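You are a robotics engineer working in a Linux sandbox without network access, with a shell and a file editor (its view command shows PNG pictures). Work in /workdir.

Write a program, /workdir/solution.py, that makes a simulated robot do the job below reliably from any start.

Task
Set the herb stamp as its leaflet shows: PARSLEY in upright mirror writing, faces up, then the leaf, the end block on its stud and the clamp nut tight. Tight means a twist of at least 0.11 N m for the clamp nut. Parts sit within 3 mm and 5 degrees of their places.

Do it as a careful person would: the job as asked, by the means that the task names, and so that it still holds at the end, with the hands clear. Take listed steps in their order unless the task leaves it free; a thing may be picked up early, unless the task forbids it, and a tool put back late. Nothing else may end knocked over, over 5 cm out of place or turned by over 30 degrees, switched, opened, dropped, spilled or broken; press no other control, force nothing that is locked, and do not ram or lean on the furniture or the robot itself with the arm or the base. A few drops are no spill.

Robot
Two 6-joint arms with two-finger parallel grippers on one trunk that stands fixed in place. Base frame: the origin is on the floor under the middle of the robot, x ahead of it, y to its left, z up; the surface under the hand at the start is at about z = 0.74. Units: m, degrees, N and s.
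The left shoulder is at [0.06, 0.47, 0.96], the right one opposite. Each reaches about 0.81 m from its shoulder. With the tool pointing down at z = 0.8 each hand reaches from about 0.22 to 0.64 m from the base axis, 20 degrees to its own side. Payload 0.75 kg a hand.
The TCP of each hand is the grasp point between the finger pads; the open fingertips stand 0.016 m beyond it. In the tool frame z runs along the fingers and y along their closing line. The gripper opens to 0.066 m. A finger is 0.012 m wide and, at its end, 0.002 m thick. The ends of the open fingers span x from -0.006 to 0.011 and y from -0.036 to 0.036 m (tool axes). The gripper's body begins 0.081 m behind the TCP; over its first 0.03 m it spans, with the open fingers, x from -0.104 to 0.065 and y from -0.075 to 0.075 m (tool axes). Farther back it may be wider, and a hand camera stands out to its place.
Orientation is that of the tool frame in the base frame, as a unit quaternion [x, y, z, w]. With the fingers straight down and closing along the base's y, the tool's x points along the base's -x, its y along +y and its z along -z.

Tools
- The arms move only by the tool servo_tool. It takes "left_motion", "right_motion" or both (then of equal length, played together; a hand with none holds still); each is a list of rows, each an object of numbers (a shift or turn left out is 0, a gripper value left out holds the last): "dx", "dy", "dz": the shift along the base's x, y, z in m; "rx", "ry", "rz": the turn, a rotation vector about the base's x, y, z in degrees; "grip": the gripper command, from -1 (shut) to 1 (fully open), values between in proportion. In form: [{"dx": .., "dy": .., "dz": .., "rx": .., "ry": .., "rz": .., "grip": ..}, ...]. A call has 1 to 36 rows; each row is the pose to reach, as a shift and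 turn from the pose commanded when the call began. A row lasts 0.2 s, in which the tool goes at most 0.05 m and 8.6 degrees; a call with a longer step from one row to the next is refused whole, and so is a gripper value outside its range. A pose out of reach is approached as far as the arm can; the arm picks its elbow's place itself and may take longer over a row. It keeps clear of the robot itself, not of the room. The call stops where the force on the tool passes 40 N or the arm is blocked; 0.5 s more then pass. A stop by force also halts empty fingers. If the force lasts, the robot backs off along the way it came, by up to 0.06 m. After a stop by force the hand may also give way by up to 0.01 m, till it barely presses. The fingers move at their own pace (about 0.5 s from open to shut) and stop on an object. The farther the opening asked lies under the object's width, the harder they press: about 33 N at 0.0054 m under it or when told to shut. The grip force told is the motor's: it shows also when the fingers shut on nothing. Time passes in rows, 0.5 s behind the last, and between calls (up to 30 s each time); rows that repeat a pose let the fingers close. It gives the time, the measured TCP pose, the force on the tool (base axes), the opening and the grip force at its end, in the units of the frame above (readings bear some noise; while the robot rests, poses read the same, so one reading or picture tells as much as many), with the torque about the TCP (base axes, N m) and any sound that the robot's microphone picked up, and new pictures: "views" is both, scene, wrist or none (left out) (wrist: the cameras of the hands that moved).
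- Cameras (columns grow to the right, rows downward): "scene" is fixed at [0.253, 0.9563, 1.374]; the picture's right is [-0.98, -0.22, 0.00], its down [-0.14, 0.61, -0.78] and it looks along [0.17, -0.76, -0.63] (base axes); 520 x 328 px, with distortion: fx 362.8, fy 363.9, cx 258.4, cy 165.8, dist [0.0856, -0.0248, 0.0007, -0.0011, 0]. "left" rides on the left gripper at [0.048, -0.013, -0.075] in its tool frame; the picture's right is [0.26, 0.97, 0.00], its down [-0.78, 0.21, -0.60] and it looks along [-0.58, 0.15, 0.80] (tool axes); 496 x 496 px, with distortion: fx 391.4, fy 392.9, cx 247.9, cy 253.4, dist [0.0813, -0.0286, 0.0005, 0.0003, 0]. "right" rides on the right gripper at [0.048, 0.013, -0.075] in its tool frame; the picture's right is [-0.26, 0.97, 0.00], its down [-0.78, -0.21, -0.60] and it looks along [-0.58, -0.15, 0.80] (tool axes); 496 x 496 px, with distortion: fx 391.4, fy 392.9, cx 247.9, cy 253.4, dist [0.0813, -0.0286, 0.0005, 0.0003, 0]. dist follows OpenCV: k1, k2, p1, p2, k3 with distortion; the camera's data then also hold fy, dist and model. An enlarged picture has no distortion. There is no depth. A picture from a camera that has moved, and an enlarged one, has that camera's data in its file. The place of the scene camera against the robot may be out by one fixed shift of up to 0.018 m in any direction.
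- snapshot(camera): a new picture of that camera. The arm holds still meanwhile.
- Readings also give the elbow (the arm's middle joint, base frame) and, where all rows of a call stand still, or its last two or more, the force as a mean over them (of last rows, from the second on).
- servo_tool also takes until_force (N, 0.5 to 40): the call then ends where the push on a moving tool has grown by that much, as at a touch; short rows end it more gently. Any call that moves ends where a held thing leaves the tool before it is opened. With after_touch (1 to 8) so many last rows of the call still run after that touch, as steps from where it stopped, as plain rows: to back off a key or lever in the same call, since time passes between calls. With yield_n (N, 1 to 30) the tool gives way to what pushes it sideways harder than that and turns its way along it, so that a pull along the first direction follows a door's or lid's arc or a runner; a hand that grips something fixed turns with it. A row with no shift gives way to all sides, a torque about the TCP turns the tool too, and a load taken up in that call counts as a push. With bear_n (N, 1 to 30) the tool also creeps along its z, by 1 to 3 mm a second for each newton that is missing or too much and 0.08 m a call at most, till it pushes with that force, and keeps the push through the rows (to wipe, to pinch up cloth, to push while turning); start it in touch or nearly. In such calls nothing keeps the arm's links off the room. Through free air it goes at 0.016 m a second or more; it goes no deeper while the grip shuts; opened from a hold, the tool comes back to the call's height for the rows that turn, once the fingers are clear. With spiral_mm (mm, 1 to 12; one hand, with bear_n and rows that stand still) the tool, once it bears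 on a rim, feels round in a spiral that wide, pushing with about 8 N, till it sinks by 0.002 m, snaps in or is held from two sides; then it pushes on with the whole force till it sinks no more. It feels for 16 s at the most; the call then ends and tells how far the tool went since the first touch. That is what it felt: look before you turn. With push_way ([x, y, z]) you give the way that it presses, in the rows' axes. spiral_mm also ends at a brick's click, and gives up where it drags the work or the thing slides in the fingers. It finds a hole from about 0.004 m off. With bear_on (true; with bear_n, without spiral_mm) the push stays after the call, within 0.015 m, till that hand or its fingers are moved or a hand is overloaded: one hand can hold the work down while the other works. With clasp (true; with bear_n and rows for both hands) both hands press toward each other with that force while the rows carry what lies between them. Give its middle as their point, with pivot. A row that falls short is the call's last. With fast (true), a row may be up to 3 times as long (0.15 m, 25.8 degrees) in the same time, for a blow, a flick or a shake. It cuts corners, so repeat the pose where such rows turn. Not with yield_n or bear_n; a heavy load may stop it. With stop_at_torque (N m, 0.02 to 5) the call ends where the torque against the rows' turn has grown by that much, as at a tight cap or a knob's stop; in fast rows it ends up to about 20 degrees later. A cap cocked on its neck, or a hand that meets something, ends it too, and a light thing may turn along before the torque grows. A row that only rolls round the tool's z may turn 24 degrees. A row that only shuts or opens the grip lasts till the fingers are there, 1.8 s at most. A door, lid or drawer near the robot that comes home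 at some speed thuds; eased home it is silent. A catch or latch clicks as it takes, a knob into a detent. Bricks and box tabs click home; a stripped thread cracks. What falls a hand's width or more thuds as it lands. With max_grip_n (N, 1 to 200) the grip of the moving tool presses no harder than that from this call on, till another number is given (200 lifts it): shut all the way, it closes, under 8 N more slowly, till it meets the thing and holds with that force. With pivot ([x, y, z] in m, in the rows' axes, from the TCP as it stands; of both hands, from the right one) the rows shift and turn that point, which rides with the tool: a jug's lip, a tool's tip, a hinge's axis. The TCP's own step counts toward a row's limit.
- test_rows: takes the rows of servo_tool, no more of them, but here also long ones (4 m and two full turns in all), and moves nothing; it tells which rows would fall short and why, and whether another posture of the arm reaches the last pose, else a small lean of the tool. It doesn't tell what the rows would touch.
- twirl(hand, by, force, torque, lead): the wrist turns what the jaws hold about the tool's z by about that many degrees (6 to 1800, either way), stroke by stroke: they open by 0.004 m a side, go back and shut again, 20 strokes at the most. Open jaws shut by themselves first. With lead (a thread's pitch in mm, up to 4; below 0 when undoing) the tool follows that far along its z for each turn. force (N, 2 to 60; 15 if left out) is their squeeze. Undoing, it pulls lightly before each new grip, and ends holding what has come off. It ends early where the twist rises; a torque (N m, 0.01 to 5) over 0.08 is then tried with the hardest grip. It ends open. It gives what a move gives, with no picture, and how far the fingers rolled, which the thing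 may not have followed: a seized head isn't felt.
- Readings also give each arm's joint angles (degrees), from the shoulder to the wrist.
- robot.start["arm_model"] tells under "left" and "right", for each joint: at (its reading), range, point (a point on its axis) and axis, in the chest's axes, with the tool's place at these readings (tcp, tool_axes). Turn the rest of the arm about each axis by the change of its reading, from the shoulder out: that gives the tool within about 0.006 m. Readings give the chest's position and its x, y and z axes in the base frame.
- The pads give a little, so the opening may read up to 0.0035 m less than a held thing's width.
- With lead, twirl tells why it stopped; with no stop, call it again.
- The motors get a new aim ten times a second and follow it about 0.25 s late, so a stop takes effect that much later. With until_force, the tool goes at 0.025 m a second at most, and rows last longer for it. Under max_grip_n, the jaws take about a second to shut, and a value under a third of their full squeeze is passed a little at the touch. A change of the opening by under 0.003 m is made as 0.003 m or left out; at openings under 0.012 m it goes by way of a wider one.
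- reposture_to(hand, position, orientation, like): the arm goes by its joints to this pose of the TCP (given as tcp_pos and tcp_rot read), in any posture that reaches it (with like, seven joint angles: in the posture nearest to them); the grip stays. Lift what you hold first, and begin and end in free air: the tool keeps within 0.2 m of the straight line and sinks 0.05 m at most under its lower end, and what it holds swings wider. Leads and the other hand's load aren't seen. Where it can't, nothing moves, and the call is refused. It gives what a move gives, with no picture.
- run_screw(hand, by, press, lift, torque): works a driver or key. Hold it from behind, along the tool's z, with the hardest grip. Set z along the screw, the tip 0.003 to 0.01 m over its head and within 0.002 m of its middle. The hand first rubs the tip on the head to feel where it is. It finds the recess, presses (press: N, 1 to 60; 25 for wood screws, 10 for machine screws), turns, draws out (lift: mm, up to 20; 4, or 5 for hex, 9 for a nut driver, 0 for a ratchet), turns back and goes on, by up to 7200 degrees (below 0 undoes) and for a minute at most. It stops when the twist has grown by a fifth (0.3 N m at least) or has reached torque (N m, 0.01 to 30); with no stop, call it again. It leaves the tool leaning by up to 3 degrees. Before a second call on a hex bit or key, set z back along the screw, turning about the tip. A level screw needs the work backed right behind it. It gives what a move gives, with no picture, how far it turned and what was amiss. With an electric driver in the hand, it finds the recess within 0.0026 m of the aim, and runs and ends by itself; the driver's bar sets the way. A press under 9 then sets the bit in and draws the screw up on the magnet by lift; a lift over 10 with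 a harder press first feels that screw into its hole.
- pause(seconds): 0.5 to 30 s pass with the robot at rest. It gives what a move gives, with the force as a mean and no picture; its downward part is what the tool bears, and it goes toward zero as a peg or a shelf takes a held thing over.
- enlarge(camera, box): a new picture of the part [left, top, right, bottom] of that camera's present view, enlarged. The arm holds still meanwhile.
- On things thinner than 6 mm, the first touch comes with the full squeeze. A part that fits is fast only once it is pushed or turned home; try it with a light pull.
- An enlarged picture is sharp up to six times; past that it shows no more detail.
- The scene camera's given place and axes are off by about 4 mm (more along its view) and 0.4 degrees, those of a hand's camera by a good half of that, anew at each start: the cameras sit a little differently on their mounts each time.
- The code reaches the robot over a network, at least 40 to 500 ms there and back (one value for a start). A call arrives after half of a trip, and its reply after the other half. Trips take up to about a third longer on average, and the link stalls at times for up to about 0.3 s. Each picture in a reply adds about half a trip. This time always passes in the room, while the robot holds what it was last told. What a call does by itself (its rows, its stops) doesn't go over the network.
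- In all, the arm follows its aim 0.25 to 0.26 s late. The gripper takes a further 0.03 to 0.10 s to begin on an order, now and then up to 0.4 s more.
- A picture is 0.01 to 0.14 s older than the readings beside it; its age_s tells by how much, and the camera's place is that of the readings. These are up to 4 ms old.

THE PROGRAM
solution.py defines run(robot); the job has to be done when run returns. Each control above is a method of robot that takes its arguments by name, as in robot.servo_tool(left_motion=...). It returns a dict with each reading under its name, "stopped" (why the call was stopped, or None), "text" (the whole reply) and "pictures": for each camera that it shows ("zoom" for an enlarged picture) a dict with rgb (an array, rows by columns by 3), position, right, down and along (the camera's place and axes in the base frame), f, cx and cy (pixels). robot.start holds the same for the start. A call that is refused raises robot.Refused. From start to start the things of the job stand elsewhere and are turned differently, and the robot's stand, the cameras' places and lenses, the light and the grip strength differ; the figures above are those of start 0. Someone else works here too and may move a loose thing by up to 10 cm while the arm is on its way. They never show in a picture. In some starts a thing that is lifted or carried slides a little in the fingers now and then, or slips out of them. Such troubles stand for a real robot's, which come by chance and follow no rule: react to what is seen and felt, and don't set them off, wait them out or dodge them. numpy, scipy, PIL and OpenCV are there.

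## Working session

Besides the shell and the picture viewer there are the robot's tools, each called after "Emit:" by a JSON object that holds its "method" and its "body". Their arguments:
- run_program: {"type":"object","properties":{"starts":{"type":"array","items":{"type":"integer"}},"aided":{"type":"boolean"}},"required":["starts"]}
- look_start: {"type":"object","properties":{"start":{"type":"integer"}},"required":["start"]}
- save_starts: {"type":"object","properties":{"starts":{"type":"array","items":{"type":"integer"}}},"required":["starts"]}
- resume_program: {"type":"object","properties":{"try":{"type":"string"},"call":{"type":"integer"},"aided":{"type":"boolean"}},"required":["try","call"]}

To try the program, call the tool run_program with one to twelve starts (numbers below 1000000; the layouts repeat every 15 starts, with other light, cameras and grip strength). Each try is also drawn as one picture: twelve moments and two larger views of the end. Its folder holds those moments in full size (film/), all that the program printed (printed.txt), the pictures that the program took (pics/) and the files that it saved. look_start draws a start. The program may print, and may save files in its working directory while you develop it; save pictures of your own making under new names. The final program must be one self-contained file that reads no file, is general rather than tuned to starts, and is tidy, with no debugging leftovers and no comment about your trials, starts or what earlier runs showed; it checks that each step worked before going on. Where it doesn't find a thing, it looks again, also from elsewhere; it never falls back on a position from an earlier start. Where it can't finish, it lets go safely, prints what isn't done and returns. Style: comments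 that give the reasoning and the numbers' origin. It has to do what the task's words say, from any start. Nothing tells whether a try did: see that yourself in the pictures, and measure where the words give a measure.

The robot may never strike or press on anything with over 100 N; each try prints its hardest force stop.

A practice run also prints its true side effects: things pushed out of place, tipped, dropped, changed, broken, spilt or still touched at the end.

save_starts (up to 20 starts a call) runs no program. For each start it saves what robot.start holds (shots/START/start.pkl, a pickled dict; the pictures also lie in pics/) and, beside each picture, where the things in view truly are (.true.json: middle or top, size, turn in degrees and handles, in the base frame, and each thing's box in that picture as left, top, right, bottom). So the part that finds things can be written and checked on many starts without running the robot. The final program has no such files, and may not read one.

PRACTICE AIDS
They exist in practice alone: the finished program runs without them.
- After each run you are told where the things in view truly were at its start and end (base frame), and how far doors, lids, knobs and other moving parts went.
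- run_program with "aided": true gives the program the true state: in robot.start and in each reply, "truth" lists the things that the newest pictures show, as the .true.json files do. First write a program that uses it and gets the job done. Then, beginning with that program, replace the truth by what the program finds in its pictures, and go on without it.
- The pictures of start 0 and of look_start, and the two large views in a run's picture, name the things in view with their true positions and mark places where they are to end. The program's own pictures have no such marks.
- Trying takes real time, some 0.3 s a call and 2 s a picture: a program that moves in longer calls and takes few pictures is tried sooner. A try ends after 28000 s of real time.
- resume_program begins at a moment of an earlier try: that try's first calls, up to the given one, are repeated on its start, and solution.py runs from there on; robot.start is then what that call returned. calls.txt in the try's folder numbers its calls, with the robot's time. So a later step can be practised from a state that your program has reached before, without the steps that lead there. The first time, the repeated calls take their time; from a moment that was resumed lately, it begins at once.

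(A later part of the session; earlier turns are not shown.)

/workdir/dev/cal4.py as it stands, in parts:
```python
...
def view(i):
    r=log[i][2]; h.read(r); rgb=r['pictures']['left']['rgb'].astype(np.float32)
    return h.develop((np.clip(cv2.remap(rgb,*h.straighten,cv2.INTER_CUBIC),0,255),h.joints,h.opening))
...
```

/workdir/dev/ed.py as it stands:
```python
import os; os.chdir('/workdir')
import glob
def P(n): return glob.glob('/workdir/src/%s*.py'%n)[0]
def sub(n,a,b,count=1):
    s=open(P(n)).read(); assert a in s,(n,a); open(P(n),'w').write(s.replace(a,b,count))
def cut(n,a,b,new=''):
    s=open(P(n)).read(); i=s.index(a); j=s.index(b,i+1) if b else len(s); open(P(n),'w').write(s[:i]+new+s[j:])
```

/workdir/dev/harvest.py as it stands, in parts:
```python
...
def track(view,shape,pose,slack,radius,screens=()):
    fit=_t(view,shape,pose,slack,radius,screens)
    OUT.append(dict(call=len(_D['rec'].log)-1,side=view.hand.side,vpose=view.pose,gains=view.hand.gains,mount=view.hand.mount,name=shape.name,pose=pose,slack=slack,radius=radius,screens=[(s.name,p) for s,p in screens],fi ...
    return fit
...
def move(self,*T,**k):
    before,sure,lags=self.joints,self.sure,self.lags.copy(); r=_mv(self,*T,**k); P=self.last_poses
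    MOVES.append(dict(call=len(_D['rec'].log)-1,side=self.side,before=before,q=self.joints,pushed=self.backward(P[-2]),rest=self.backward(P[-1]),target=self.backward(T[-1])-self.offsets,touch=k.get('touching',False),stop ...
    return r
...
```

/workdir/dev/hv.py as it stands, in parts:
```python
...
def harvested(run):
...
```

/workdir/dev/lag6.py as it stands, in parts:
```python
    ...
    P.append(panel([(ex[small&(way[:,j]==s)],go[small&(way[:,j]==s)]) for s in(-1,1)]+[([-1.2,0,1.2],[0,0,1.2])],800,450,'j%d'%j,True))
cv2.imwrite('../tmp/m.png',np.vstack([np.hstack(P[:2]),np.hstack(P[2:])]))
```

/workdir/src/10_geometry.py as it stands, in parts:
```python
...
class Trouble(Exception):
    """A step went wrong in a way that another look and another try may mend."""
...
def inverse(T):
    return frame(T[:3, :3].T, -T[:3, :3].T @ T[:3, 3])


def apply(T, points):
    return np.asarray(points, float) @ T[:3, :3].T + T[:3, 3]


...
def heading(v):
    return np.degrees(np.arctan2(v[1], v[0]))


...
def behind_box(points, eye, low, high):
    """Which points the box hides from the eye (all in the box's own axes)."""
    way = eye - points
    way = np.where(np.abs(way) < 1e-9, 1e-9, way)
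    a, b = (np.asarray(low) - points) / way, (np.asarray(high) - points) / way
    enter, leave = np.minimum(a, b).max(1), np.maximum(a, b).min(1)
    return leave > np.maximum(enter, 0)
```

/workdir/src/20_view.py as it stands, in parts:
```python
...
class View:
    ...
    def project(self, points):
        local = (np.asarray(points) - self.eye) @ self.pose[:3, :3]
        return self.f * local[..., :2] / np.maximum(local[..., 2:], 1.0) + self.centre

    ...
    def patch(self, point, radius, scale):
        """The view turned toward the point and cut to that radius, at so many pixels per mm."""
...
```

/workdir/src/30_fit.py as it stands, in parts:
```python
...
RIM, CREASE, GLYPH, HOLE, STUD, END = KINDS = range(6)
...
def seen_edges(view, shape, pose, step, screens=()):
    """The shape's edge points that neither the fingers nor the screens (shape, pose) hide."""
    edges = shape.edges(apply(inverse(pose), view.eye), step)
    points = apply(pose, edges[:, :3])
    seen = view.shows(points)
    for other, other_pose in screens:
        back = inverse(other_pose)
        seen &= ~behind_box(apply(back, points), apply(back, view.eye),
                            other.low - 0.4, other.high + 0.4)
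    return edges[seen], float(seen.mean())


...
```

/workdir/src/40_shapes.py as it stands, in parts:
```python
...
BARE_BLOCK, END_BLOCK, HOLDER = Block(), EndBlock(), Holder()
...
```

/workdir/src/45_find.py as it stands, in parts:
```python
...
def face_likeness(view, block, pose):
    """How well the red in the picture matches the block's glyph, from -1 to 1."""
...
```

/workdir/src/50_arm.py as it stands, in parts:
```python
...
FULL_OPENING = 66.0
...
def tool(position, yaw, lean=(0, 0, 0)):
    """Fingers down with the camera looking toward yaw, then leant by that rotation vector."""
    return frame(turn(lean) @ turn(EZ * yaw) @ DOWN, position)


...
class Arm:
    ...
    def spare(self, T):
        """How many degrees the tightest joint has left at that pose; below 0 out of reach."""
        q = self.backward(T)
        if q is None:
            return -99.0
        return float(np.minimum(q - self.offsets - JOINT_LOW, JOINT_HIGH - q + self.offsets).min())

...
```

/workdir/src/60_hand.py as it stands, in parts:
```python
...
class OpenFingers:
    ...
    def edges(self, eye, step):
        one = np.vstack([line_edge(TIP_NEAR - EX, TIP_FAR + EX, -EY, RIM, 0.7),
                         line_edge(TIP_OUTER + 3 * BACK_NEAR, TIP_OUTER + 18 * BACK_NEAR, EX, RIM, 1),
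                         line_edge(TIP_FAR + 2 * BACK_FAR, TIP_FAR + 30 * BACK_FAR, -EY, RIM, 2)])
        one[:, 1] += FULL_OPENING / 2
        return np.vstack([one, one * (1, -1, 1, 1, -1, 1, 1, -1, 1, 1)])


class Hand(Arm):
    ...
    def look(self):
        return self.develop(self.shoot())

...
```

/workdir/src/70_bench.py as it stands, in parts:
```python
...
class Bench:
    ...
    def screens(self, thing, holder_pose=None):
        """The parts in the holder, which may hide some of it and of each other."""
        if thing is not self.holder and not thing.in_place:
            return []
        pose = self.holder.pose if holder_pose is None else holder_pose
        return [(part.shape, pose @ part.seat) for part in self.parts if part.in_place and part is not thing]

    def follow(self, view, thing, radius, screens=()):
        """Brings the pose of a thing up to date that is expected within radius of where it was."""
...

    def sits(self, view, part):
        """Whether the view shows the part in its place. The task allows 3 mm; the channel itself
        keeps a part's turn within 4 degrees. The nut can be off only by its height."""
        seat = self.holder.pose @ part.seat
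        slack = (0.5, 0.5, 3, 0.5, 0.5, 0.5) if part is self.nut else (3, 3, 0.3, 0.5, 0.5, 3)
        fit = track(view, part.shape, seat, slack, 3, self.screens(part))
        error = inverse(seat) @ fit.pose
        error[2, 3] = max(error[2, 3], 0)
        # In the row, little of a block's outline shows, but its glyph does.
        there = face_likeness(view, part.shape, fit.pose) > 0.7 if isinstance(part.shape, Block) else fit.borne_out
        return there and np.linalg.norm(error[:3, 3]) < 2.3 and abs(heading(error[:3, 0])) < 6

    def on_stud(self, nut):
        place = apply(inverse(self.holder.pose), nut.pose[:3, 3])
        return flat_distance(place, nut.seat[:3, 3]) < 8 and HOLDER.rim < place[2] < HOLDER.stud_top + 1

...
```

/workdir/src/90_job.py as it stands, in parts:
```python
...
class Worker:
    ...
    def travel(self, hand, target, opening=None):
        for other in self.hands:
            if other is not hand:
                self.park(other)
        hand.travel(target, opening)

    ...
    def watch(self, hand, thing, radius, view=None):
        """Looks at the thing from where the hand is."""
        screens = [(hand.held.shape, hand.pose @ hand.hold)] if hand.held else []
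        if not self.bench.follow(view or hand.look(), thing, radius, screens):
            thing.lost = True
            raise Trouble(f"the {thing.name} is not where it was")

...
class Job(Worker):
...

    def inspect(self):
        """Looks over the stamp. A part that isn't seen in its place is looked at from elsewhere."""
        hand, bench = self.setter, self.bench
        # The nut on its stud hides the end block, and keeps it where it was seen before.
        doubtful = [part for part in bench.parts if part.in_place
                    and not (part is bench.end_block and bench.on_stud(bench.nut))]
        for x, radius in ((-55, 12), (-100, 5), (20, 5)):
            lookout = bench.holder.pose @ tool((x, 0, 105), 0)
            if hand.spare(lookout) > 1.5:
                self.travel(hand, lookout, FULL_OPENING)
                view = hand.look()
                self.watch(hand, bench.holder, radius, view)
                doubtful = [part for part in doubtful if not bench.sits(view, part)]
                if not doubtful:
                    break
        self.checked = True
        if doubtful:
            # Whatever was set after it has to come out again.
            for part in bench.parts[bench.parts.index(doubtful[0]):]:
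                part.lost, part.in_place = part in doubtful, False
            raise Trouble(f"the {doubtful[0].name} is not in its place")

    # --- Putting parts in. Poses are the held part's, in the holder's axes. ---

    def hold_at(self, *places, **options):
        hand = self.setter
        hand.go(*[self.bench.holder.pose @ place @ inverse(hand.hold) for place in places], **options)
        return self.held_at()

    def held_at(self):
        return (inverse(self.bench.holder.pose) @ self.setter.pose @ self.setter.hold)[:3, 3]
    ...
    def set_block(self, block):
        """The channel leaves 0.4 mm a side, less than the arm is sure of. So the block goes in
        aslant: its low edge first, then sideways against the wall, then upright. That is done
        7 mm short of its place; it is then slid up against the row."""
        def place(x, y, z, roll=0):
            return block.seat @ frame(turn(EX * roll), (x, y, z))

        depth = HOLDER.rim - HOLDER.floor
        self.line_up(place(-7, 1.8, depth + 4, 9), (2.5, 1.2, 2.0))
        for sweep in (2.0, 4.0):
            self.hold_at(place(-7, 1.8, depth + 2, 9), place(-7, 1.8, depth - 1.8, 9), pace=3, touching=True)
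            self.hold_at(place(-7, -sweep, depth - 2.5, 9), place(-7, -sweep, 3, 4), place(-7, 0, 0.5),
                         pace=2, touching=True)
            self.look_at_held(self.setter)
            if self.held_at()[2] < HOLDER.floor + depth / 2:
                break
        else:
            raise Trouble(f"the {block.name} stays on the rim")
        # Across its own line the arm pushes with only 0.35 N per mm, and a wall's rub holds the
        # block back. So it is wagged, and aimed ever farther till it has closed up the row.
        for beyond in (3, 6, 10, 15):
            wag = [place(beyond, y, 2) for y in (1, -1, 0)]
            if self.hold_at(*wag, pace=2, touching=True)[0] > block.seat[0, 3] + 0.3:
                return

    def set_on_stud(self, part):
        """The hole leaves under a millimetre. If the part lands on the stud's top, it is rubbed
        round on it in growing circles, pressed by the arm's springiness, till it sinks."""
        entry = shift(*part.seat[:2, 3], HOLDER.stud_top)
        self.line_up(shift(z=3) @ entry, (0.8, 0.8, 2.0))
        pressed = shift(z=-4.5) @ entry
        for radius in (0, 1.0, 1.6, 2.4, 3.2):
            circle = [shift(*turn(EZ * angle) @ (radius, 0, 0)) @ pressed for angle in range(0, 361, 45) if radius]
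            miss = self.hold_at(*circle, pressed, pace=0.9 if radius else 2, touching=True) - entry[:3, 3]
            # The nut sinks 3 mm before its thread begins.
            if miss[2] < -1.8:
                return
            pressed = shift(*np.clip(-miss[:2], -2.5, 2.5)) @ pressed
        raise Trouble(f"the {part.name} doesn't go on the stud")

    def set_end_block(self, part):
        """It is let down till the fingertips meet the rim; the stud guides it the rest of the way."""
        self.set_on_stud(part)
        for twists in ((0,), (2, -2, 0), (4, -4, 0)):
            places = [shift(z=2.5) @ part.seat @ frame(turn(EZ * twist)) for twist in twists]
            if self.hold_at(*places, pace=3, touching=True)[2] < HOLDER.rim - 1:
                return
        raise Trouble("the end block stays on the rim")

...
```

View /workdir/tmp/m.png

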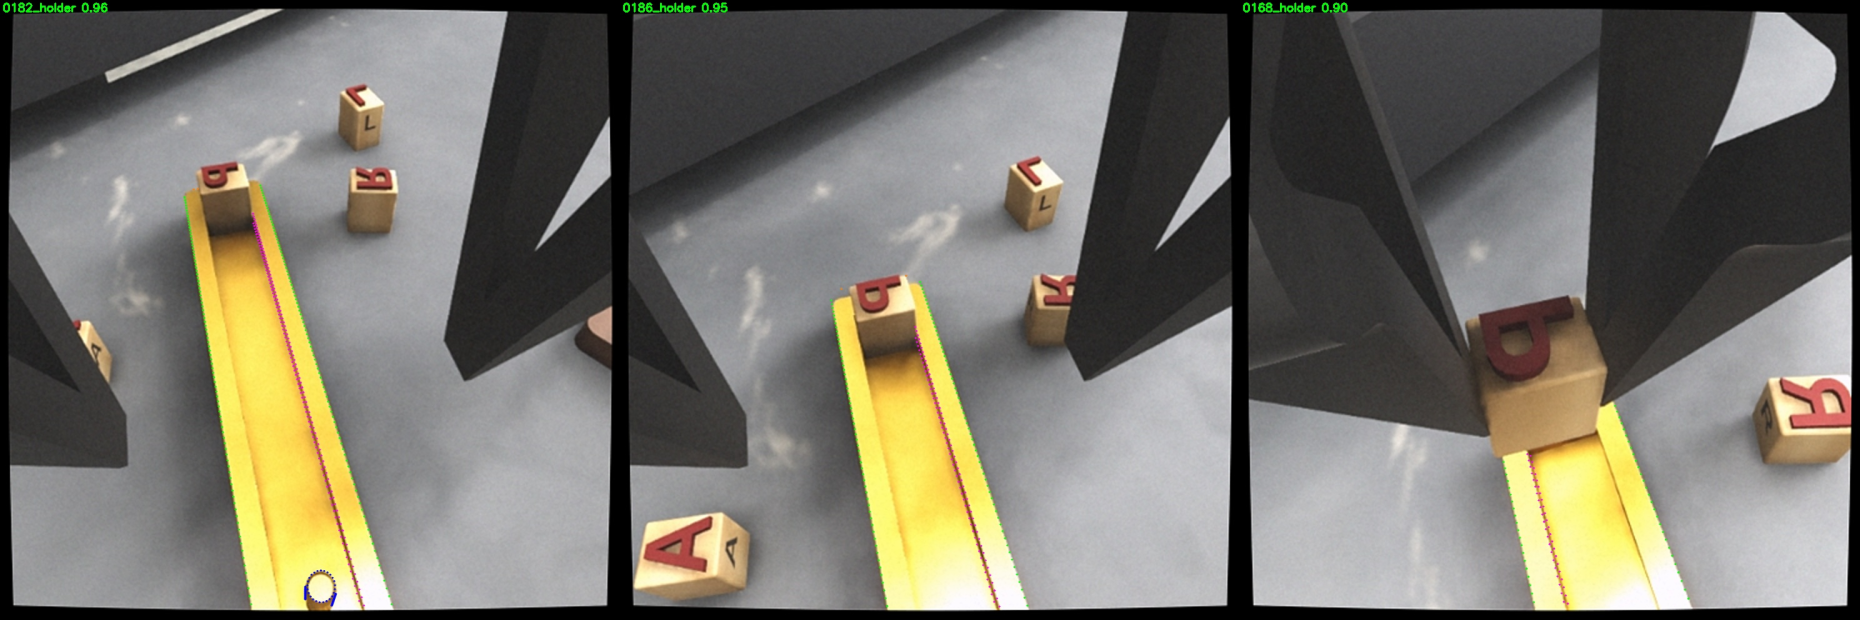

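```bash
cd /workdir/dev; cat hv.py; cp -r ../src ../tmp/src_now; OMP_NUM_THREADS=1 timeout 550 python harvest.py 031_start144 2>&1 | tail -1; cat > h1.py <<'E'
from hv import *
ims=[]
for t in harvested('031_start144'):
    if t['name']=='holder' and t['call'] in(182,186,133,89):
        v=t['view']; pose=t['fit']; scr=t['screens']
        e,_=seen_edges(v,HOLDER,pose,1.0,scr); P=v.patch(apply(pose,(95,0,16)),32,9)
        im=np.clip(P.rgb,0,255).astype(np.uint8)[...,::-1].copy()
        for u,k in zip(P.project(apply(pose,e[:,:3])),e[:,9]): cv2.circle(im,tuple(np.round(u).astype(int).tolist()),2,(255,0,0) if k==END else (0,255,0),-1)
        ims.append(cv2.resize(im[::-1,::-1],(480,480))); say(t['call'],(e[:,9]==END).sum(),t['slack'])
cv2.imwrite('../tmp/m.png',np.hstack(ims))
E
OMP_NUM_THREADS=1 python h1.py
```

```text
from ctx import *
import ctx
SH={**BLOCKS,None:BARE_BLOCK,'holder':HOLDER,'end block':END_BLOCK,'clamp nut':NUT,'thumb nut':THUMB_NUT}
def harvested(run):
    L=load(run); D.update(out=open(os.devnull,'w'),dir='/workdir/tmp/re'); D['rec']=type('R',(),dict(log=[0],truth={}))()
    H={s:Hand(Fake(L[0][2]),s) for s in('left','right')}; last=(None,None)
    for t in pickle.load(open('/workdir/tmp/tracks_%s.pkl'%run,'rb')):
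        i=t['call']
        while t['side'] not in L[i][2].get('pictures',{}): i-=1
        if last[0]!=i:
            h=H[t['side']]; h.gains,h.mount=t['gains'],t['mount']; r=L[i][2]; h.read(r)
            rgb=np.clip(cv2.remap(r['pictures'][h.side]['rgb'].astype(np.float32),*h.straighten,cv2.INTER_CUBIC),0,255)
            v=View(rgb*h.gains,h.f,h.centre,t['vpose'],h.clear_of_fingers(h.opening)); last=(i,v)
        t['view'],t['shape'],t['screens']=last[1],SH[t['name']],[(SH[n],p) for n,p in t['screens']]
        yield t
0Traceback (most recent call last):
  File "/workdir/dev/h1.py", line 10, in <module>
    cv2.imwrite('../tmp/m.png',np.hstack(ims))
                               ~~~~~~~~~^^^^^
    return _nx.concatenate(arrs, 1, dtype=dtype, casting=casting)
           ~~~~~~~~~~~~~~~^^^^^^^^^^^^^^^^^^^^^^^^^^^^^^^^^^^^^^^
ValueError: need at least one array to concatenate
```

View /workdir/tmp/m.png

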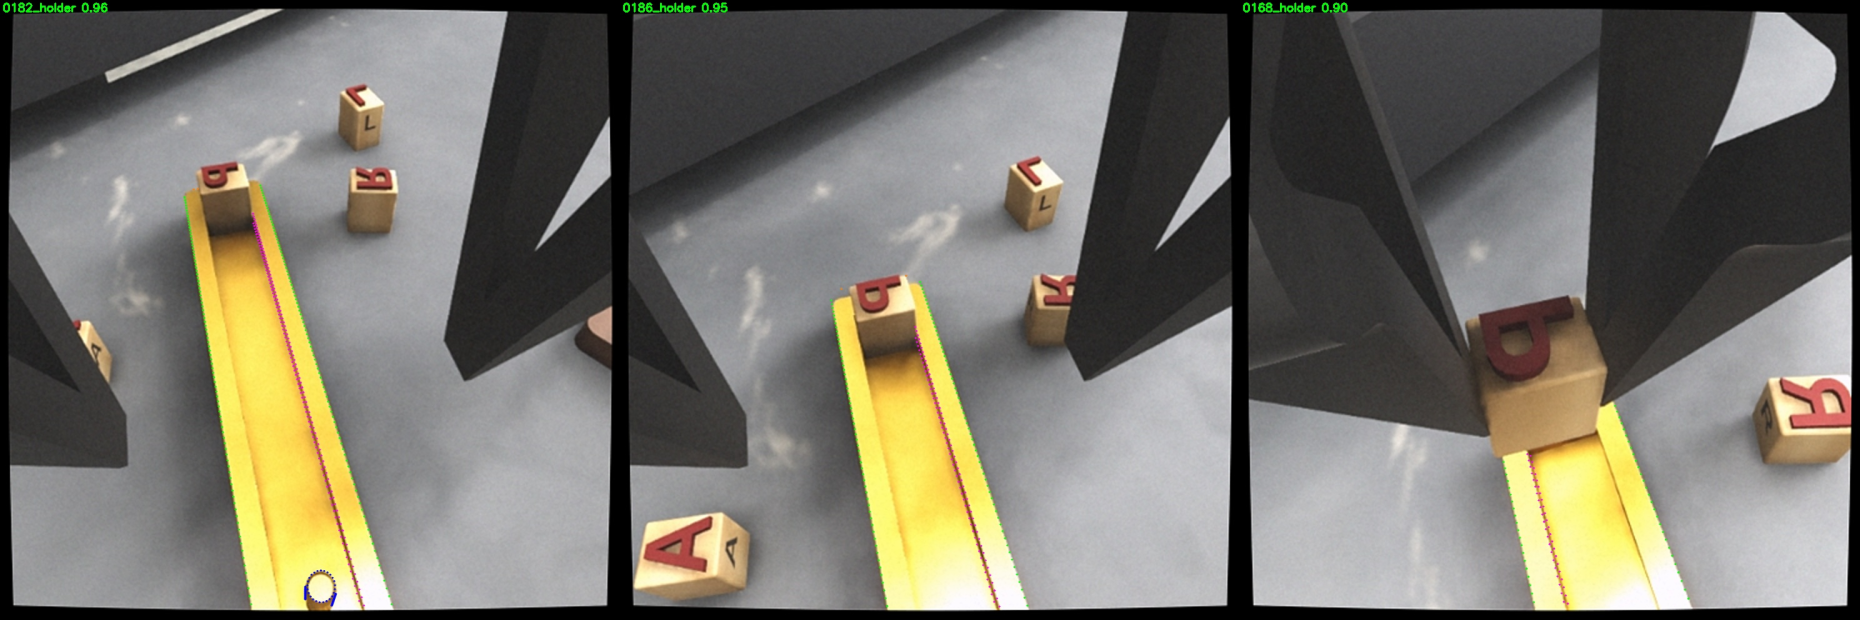

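```bash
cd /workdir/dev; sed -i 's/self.lags.copy()/None/' harvest.py; OMP_NUM_THREADS=1 timeout 550 python harvest.py 031_start144 2>&1 | tail -1; OMP_NUM_THREADS=1 python h1.py
```

```text
272
89 6 (12, 12, 6.0, 1, 1, 6.0)
133 3 (5, 5, 2.5, 1, 1, 2.5)
182 6 (12, 12, 6.0, 1, 1, 6.0)
186 3 (5, 5, 2.5, 1, 1, 2.5)
```

View /workdir/tmp/m.png

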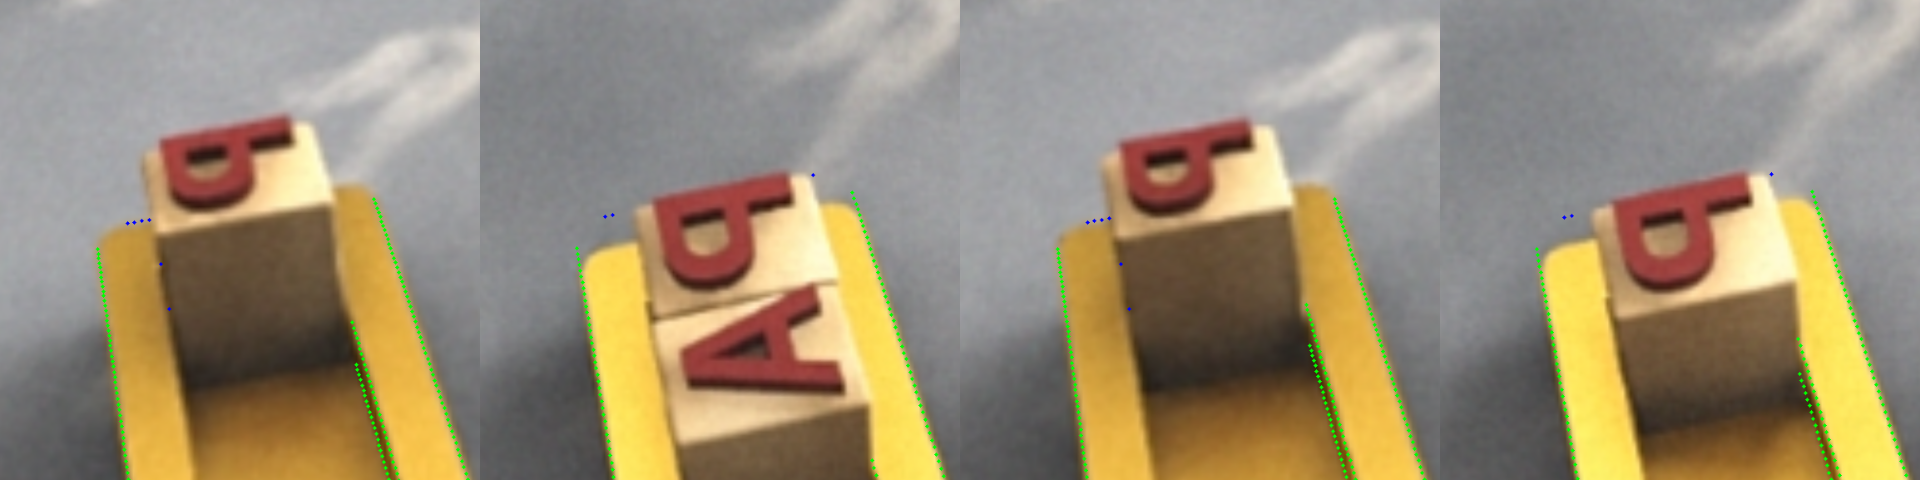

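```bash
cd /workdir/dev; cat > _e.py <<'E'
from ed import *
sub('30','''    for other, other_pose in screens:
        back = inverse(other_pose)
        seen &= ~behind_box(apply(back, points), apply(back, view.eye),
                            other.low - 0.4, other.high + 0.4)
''','''    # Little shows of the holder's end behind a block, and that is easily taken for the block's edge.
    margin = np.where(edges[:, 9:] == END, 2.5, 0.4)
    for other, other_pose in screens:
        back = inverse(other_pose)
        seen &= ~behind_box(apply(back, points), apply(back, view.eye), other.low - margin, other.high + margin)
''')
cut('70','    def sits(','    def on_stud','''    def sits(self, view, part):
        """Whether the view shows the part in its place. The channel itself keeps a part's turn
        within 4 degrees, and the nut can be off only by its height. Along the row the picture
        may be 2.5 mm out, but the end block fits only if the gaps add up to under 3 mm."""
        seat = self.holder.pose @ part.seat
        slack = (0.5, 0.5, 3, 0.5, 0.5, 0.5) if part is self.nut else (3, 3, 0.3, 0.5, 0.5, 3)
        fit = track(view, part.shape, seat, slack, 4, self.screens(part))
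        error = inverse(seat) @ fit.pose
        x, y, z = error[:3, 3]
        # In the row, little of a block's outline shows, but its glyph does.
        there = face_likeness(view, part.shape, fit.pose) > 0.7 if isinstance(part.shape, Block) else fit.borne_out
        return there and -4.5 < x < 2.5 and max(abs(y), z) < 2.3 and abs(heading(error[:3, 0])) < 6

''')
cut('90','    def inspect(','    # --- Putting parts in','''    def inspect(self):
        """Looks over the stamp. A part that isn't seen in its place is looked at from elsewhere."""
        hand, bench, views = self.setter, self.bench, []
        # The nut on its stud hides the end block, and keeps it where it was seen before.
        doubtful = [part for part in bench.parts if part.in_place
                    and not (part is bench.end_block and bench.on_stud(bench.nut))]
        for x, radius in ((-55, 12), (-100, 5), (20, 5)):
            lookout = bench.holder.pose @ tool((x, 0, 105), 0)
            if hand.spare(lookout) > 1.5:
                self.travel(hand, lookout, FULL_OPENING)
                views.append(hand.look())
                self.watch(hand, bench.holder, radius, views[-1])
                doubtful = [part for part in doubtful if not bench.sits(views[-1], part)]
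                if not doubtful:
                    break
        self.checked = True
        for part in doubtful:
            part.lost = not any(bench.follow(view, part, 8) for view in views)
        if doubtful:
            # Whatever was set after it has to come out again.
            for part in bench.parts[bench.parts.index(doubtful[0]):]:
                part.in_place = False
            raise Trouble(f"the {doubtful[0].name} is not in its place")

''')
cut('90','        for beyond in (3, 6, 10, 15):','    def set_on_stud','''        short = np.inf
        for beyond in (3, 6, 10, 15):
            wag = [place(beyond, y, 2) for y in (1, -1, 0)]
            before, short = short, block.seat[0, 3] - self.hold_at(*wag, pace=2, touching=True)[0]
            if short < -0.3 or before - 0.3 < short < 1:
                return

''')
sub('90','''        raise Trouble("the end block stays on the rim")''','''        # The row may be too long, so its last block is set and pushed up once more.
        self.bench.blocks["leaf"].in_place = False
        raise Trouble("the end block stays on the rim")''')
E
python _e.py; cd ..; sed -n '/def note(/,/^$/p' src/70_bench.py
```

```text
    def note(self, thing, fit):
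        thing.seen_at(fit)
        for part in self.parts:
            if part.in_place:
                part.pose = self.holder.pose @ part.seat
```

```bash
cd /workdir && wc -l src/*
```

```text
    87 src/10_geometry.py
   102 src/20_view.py
   163 src/30_fit.py
   139 src/40_shapes.py
   201 src/45_find.py
   213 src/50_arm.py
   174 src/60_hand.py
    56 src/65_calibrate.py
   278 src/70_bench.py
   273 src/80_plan.py
   468 src/90_job.py
  2154 total
```

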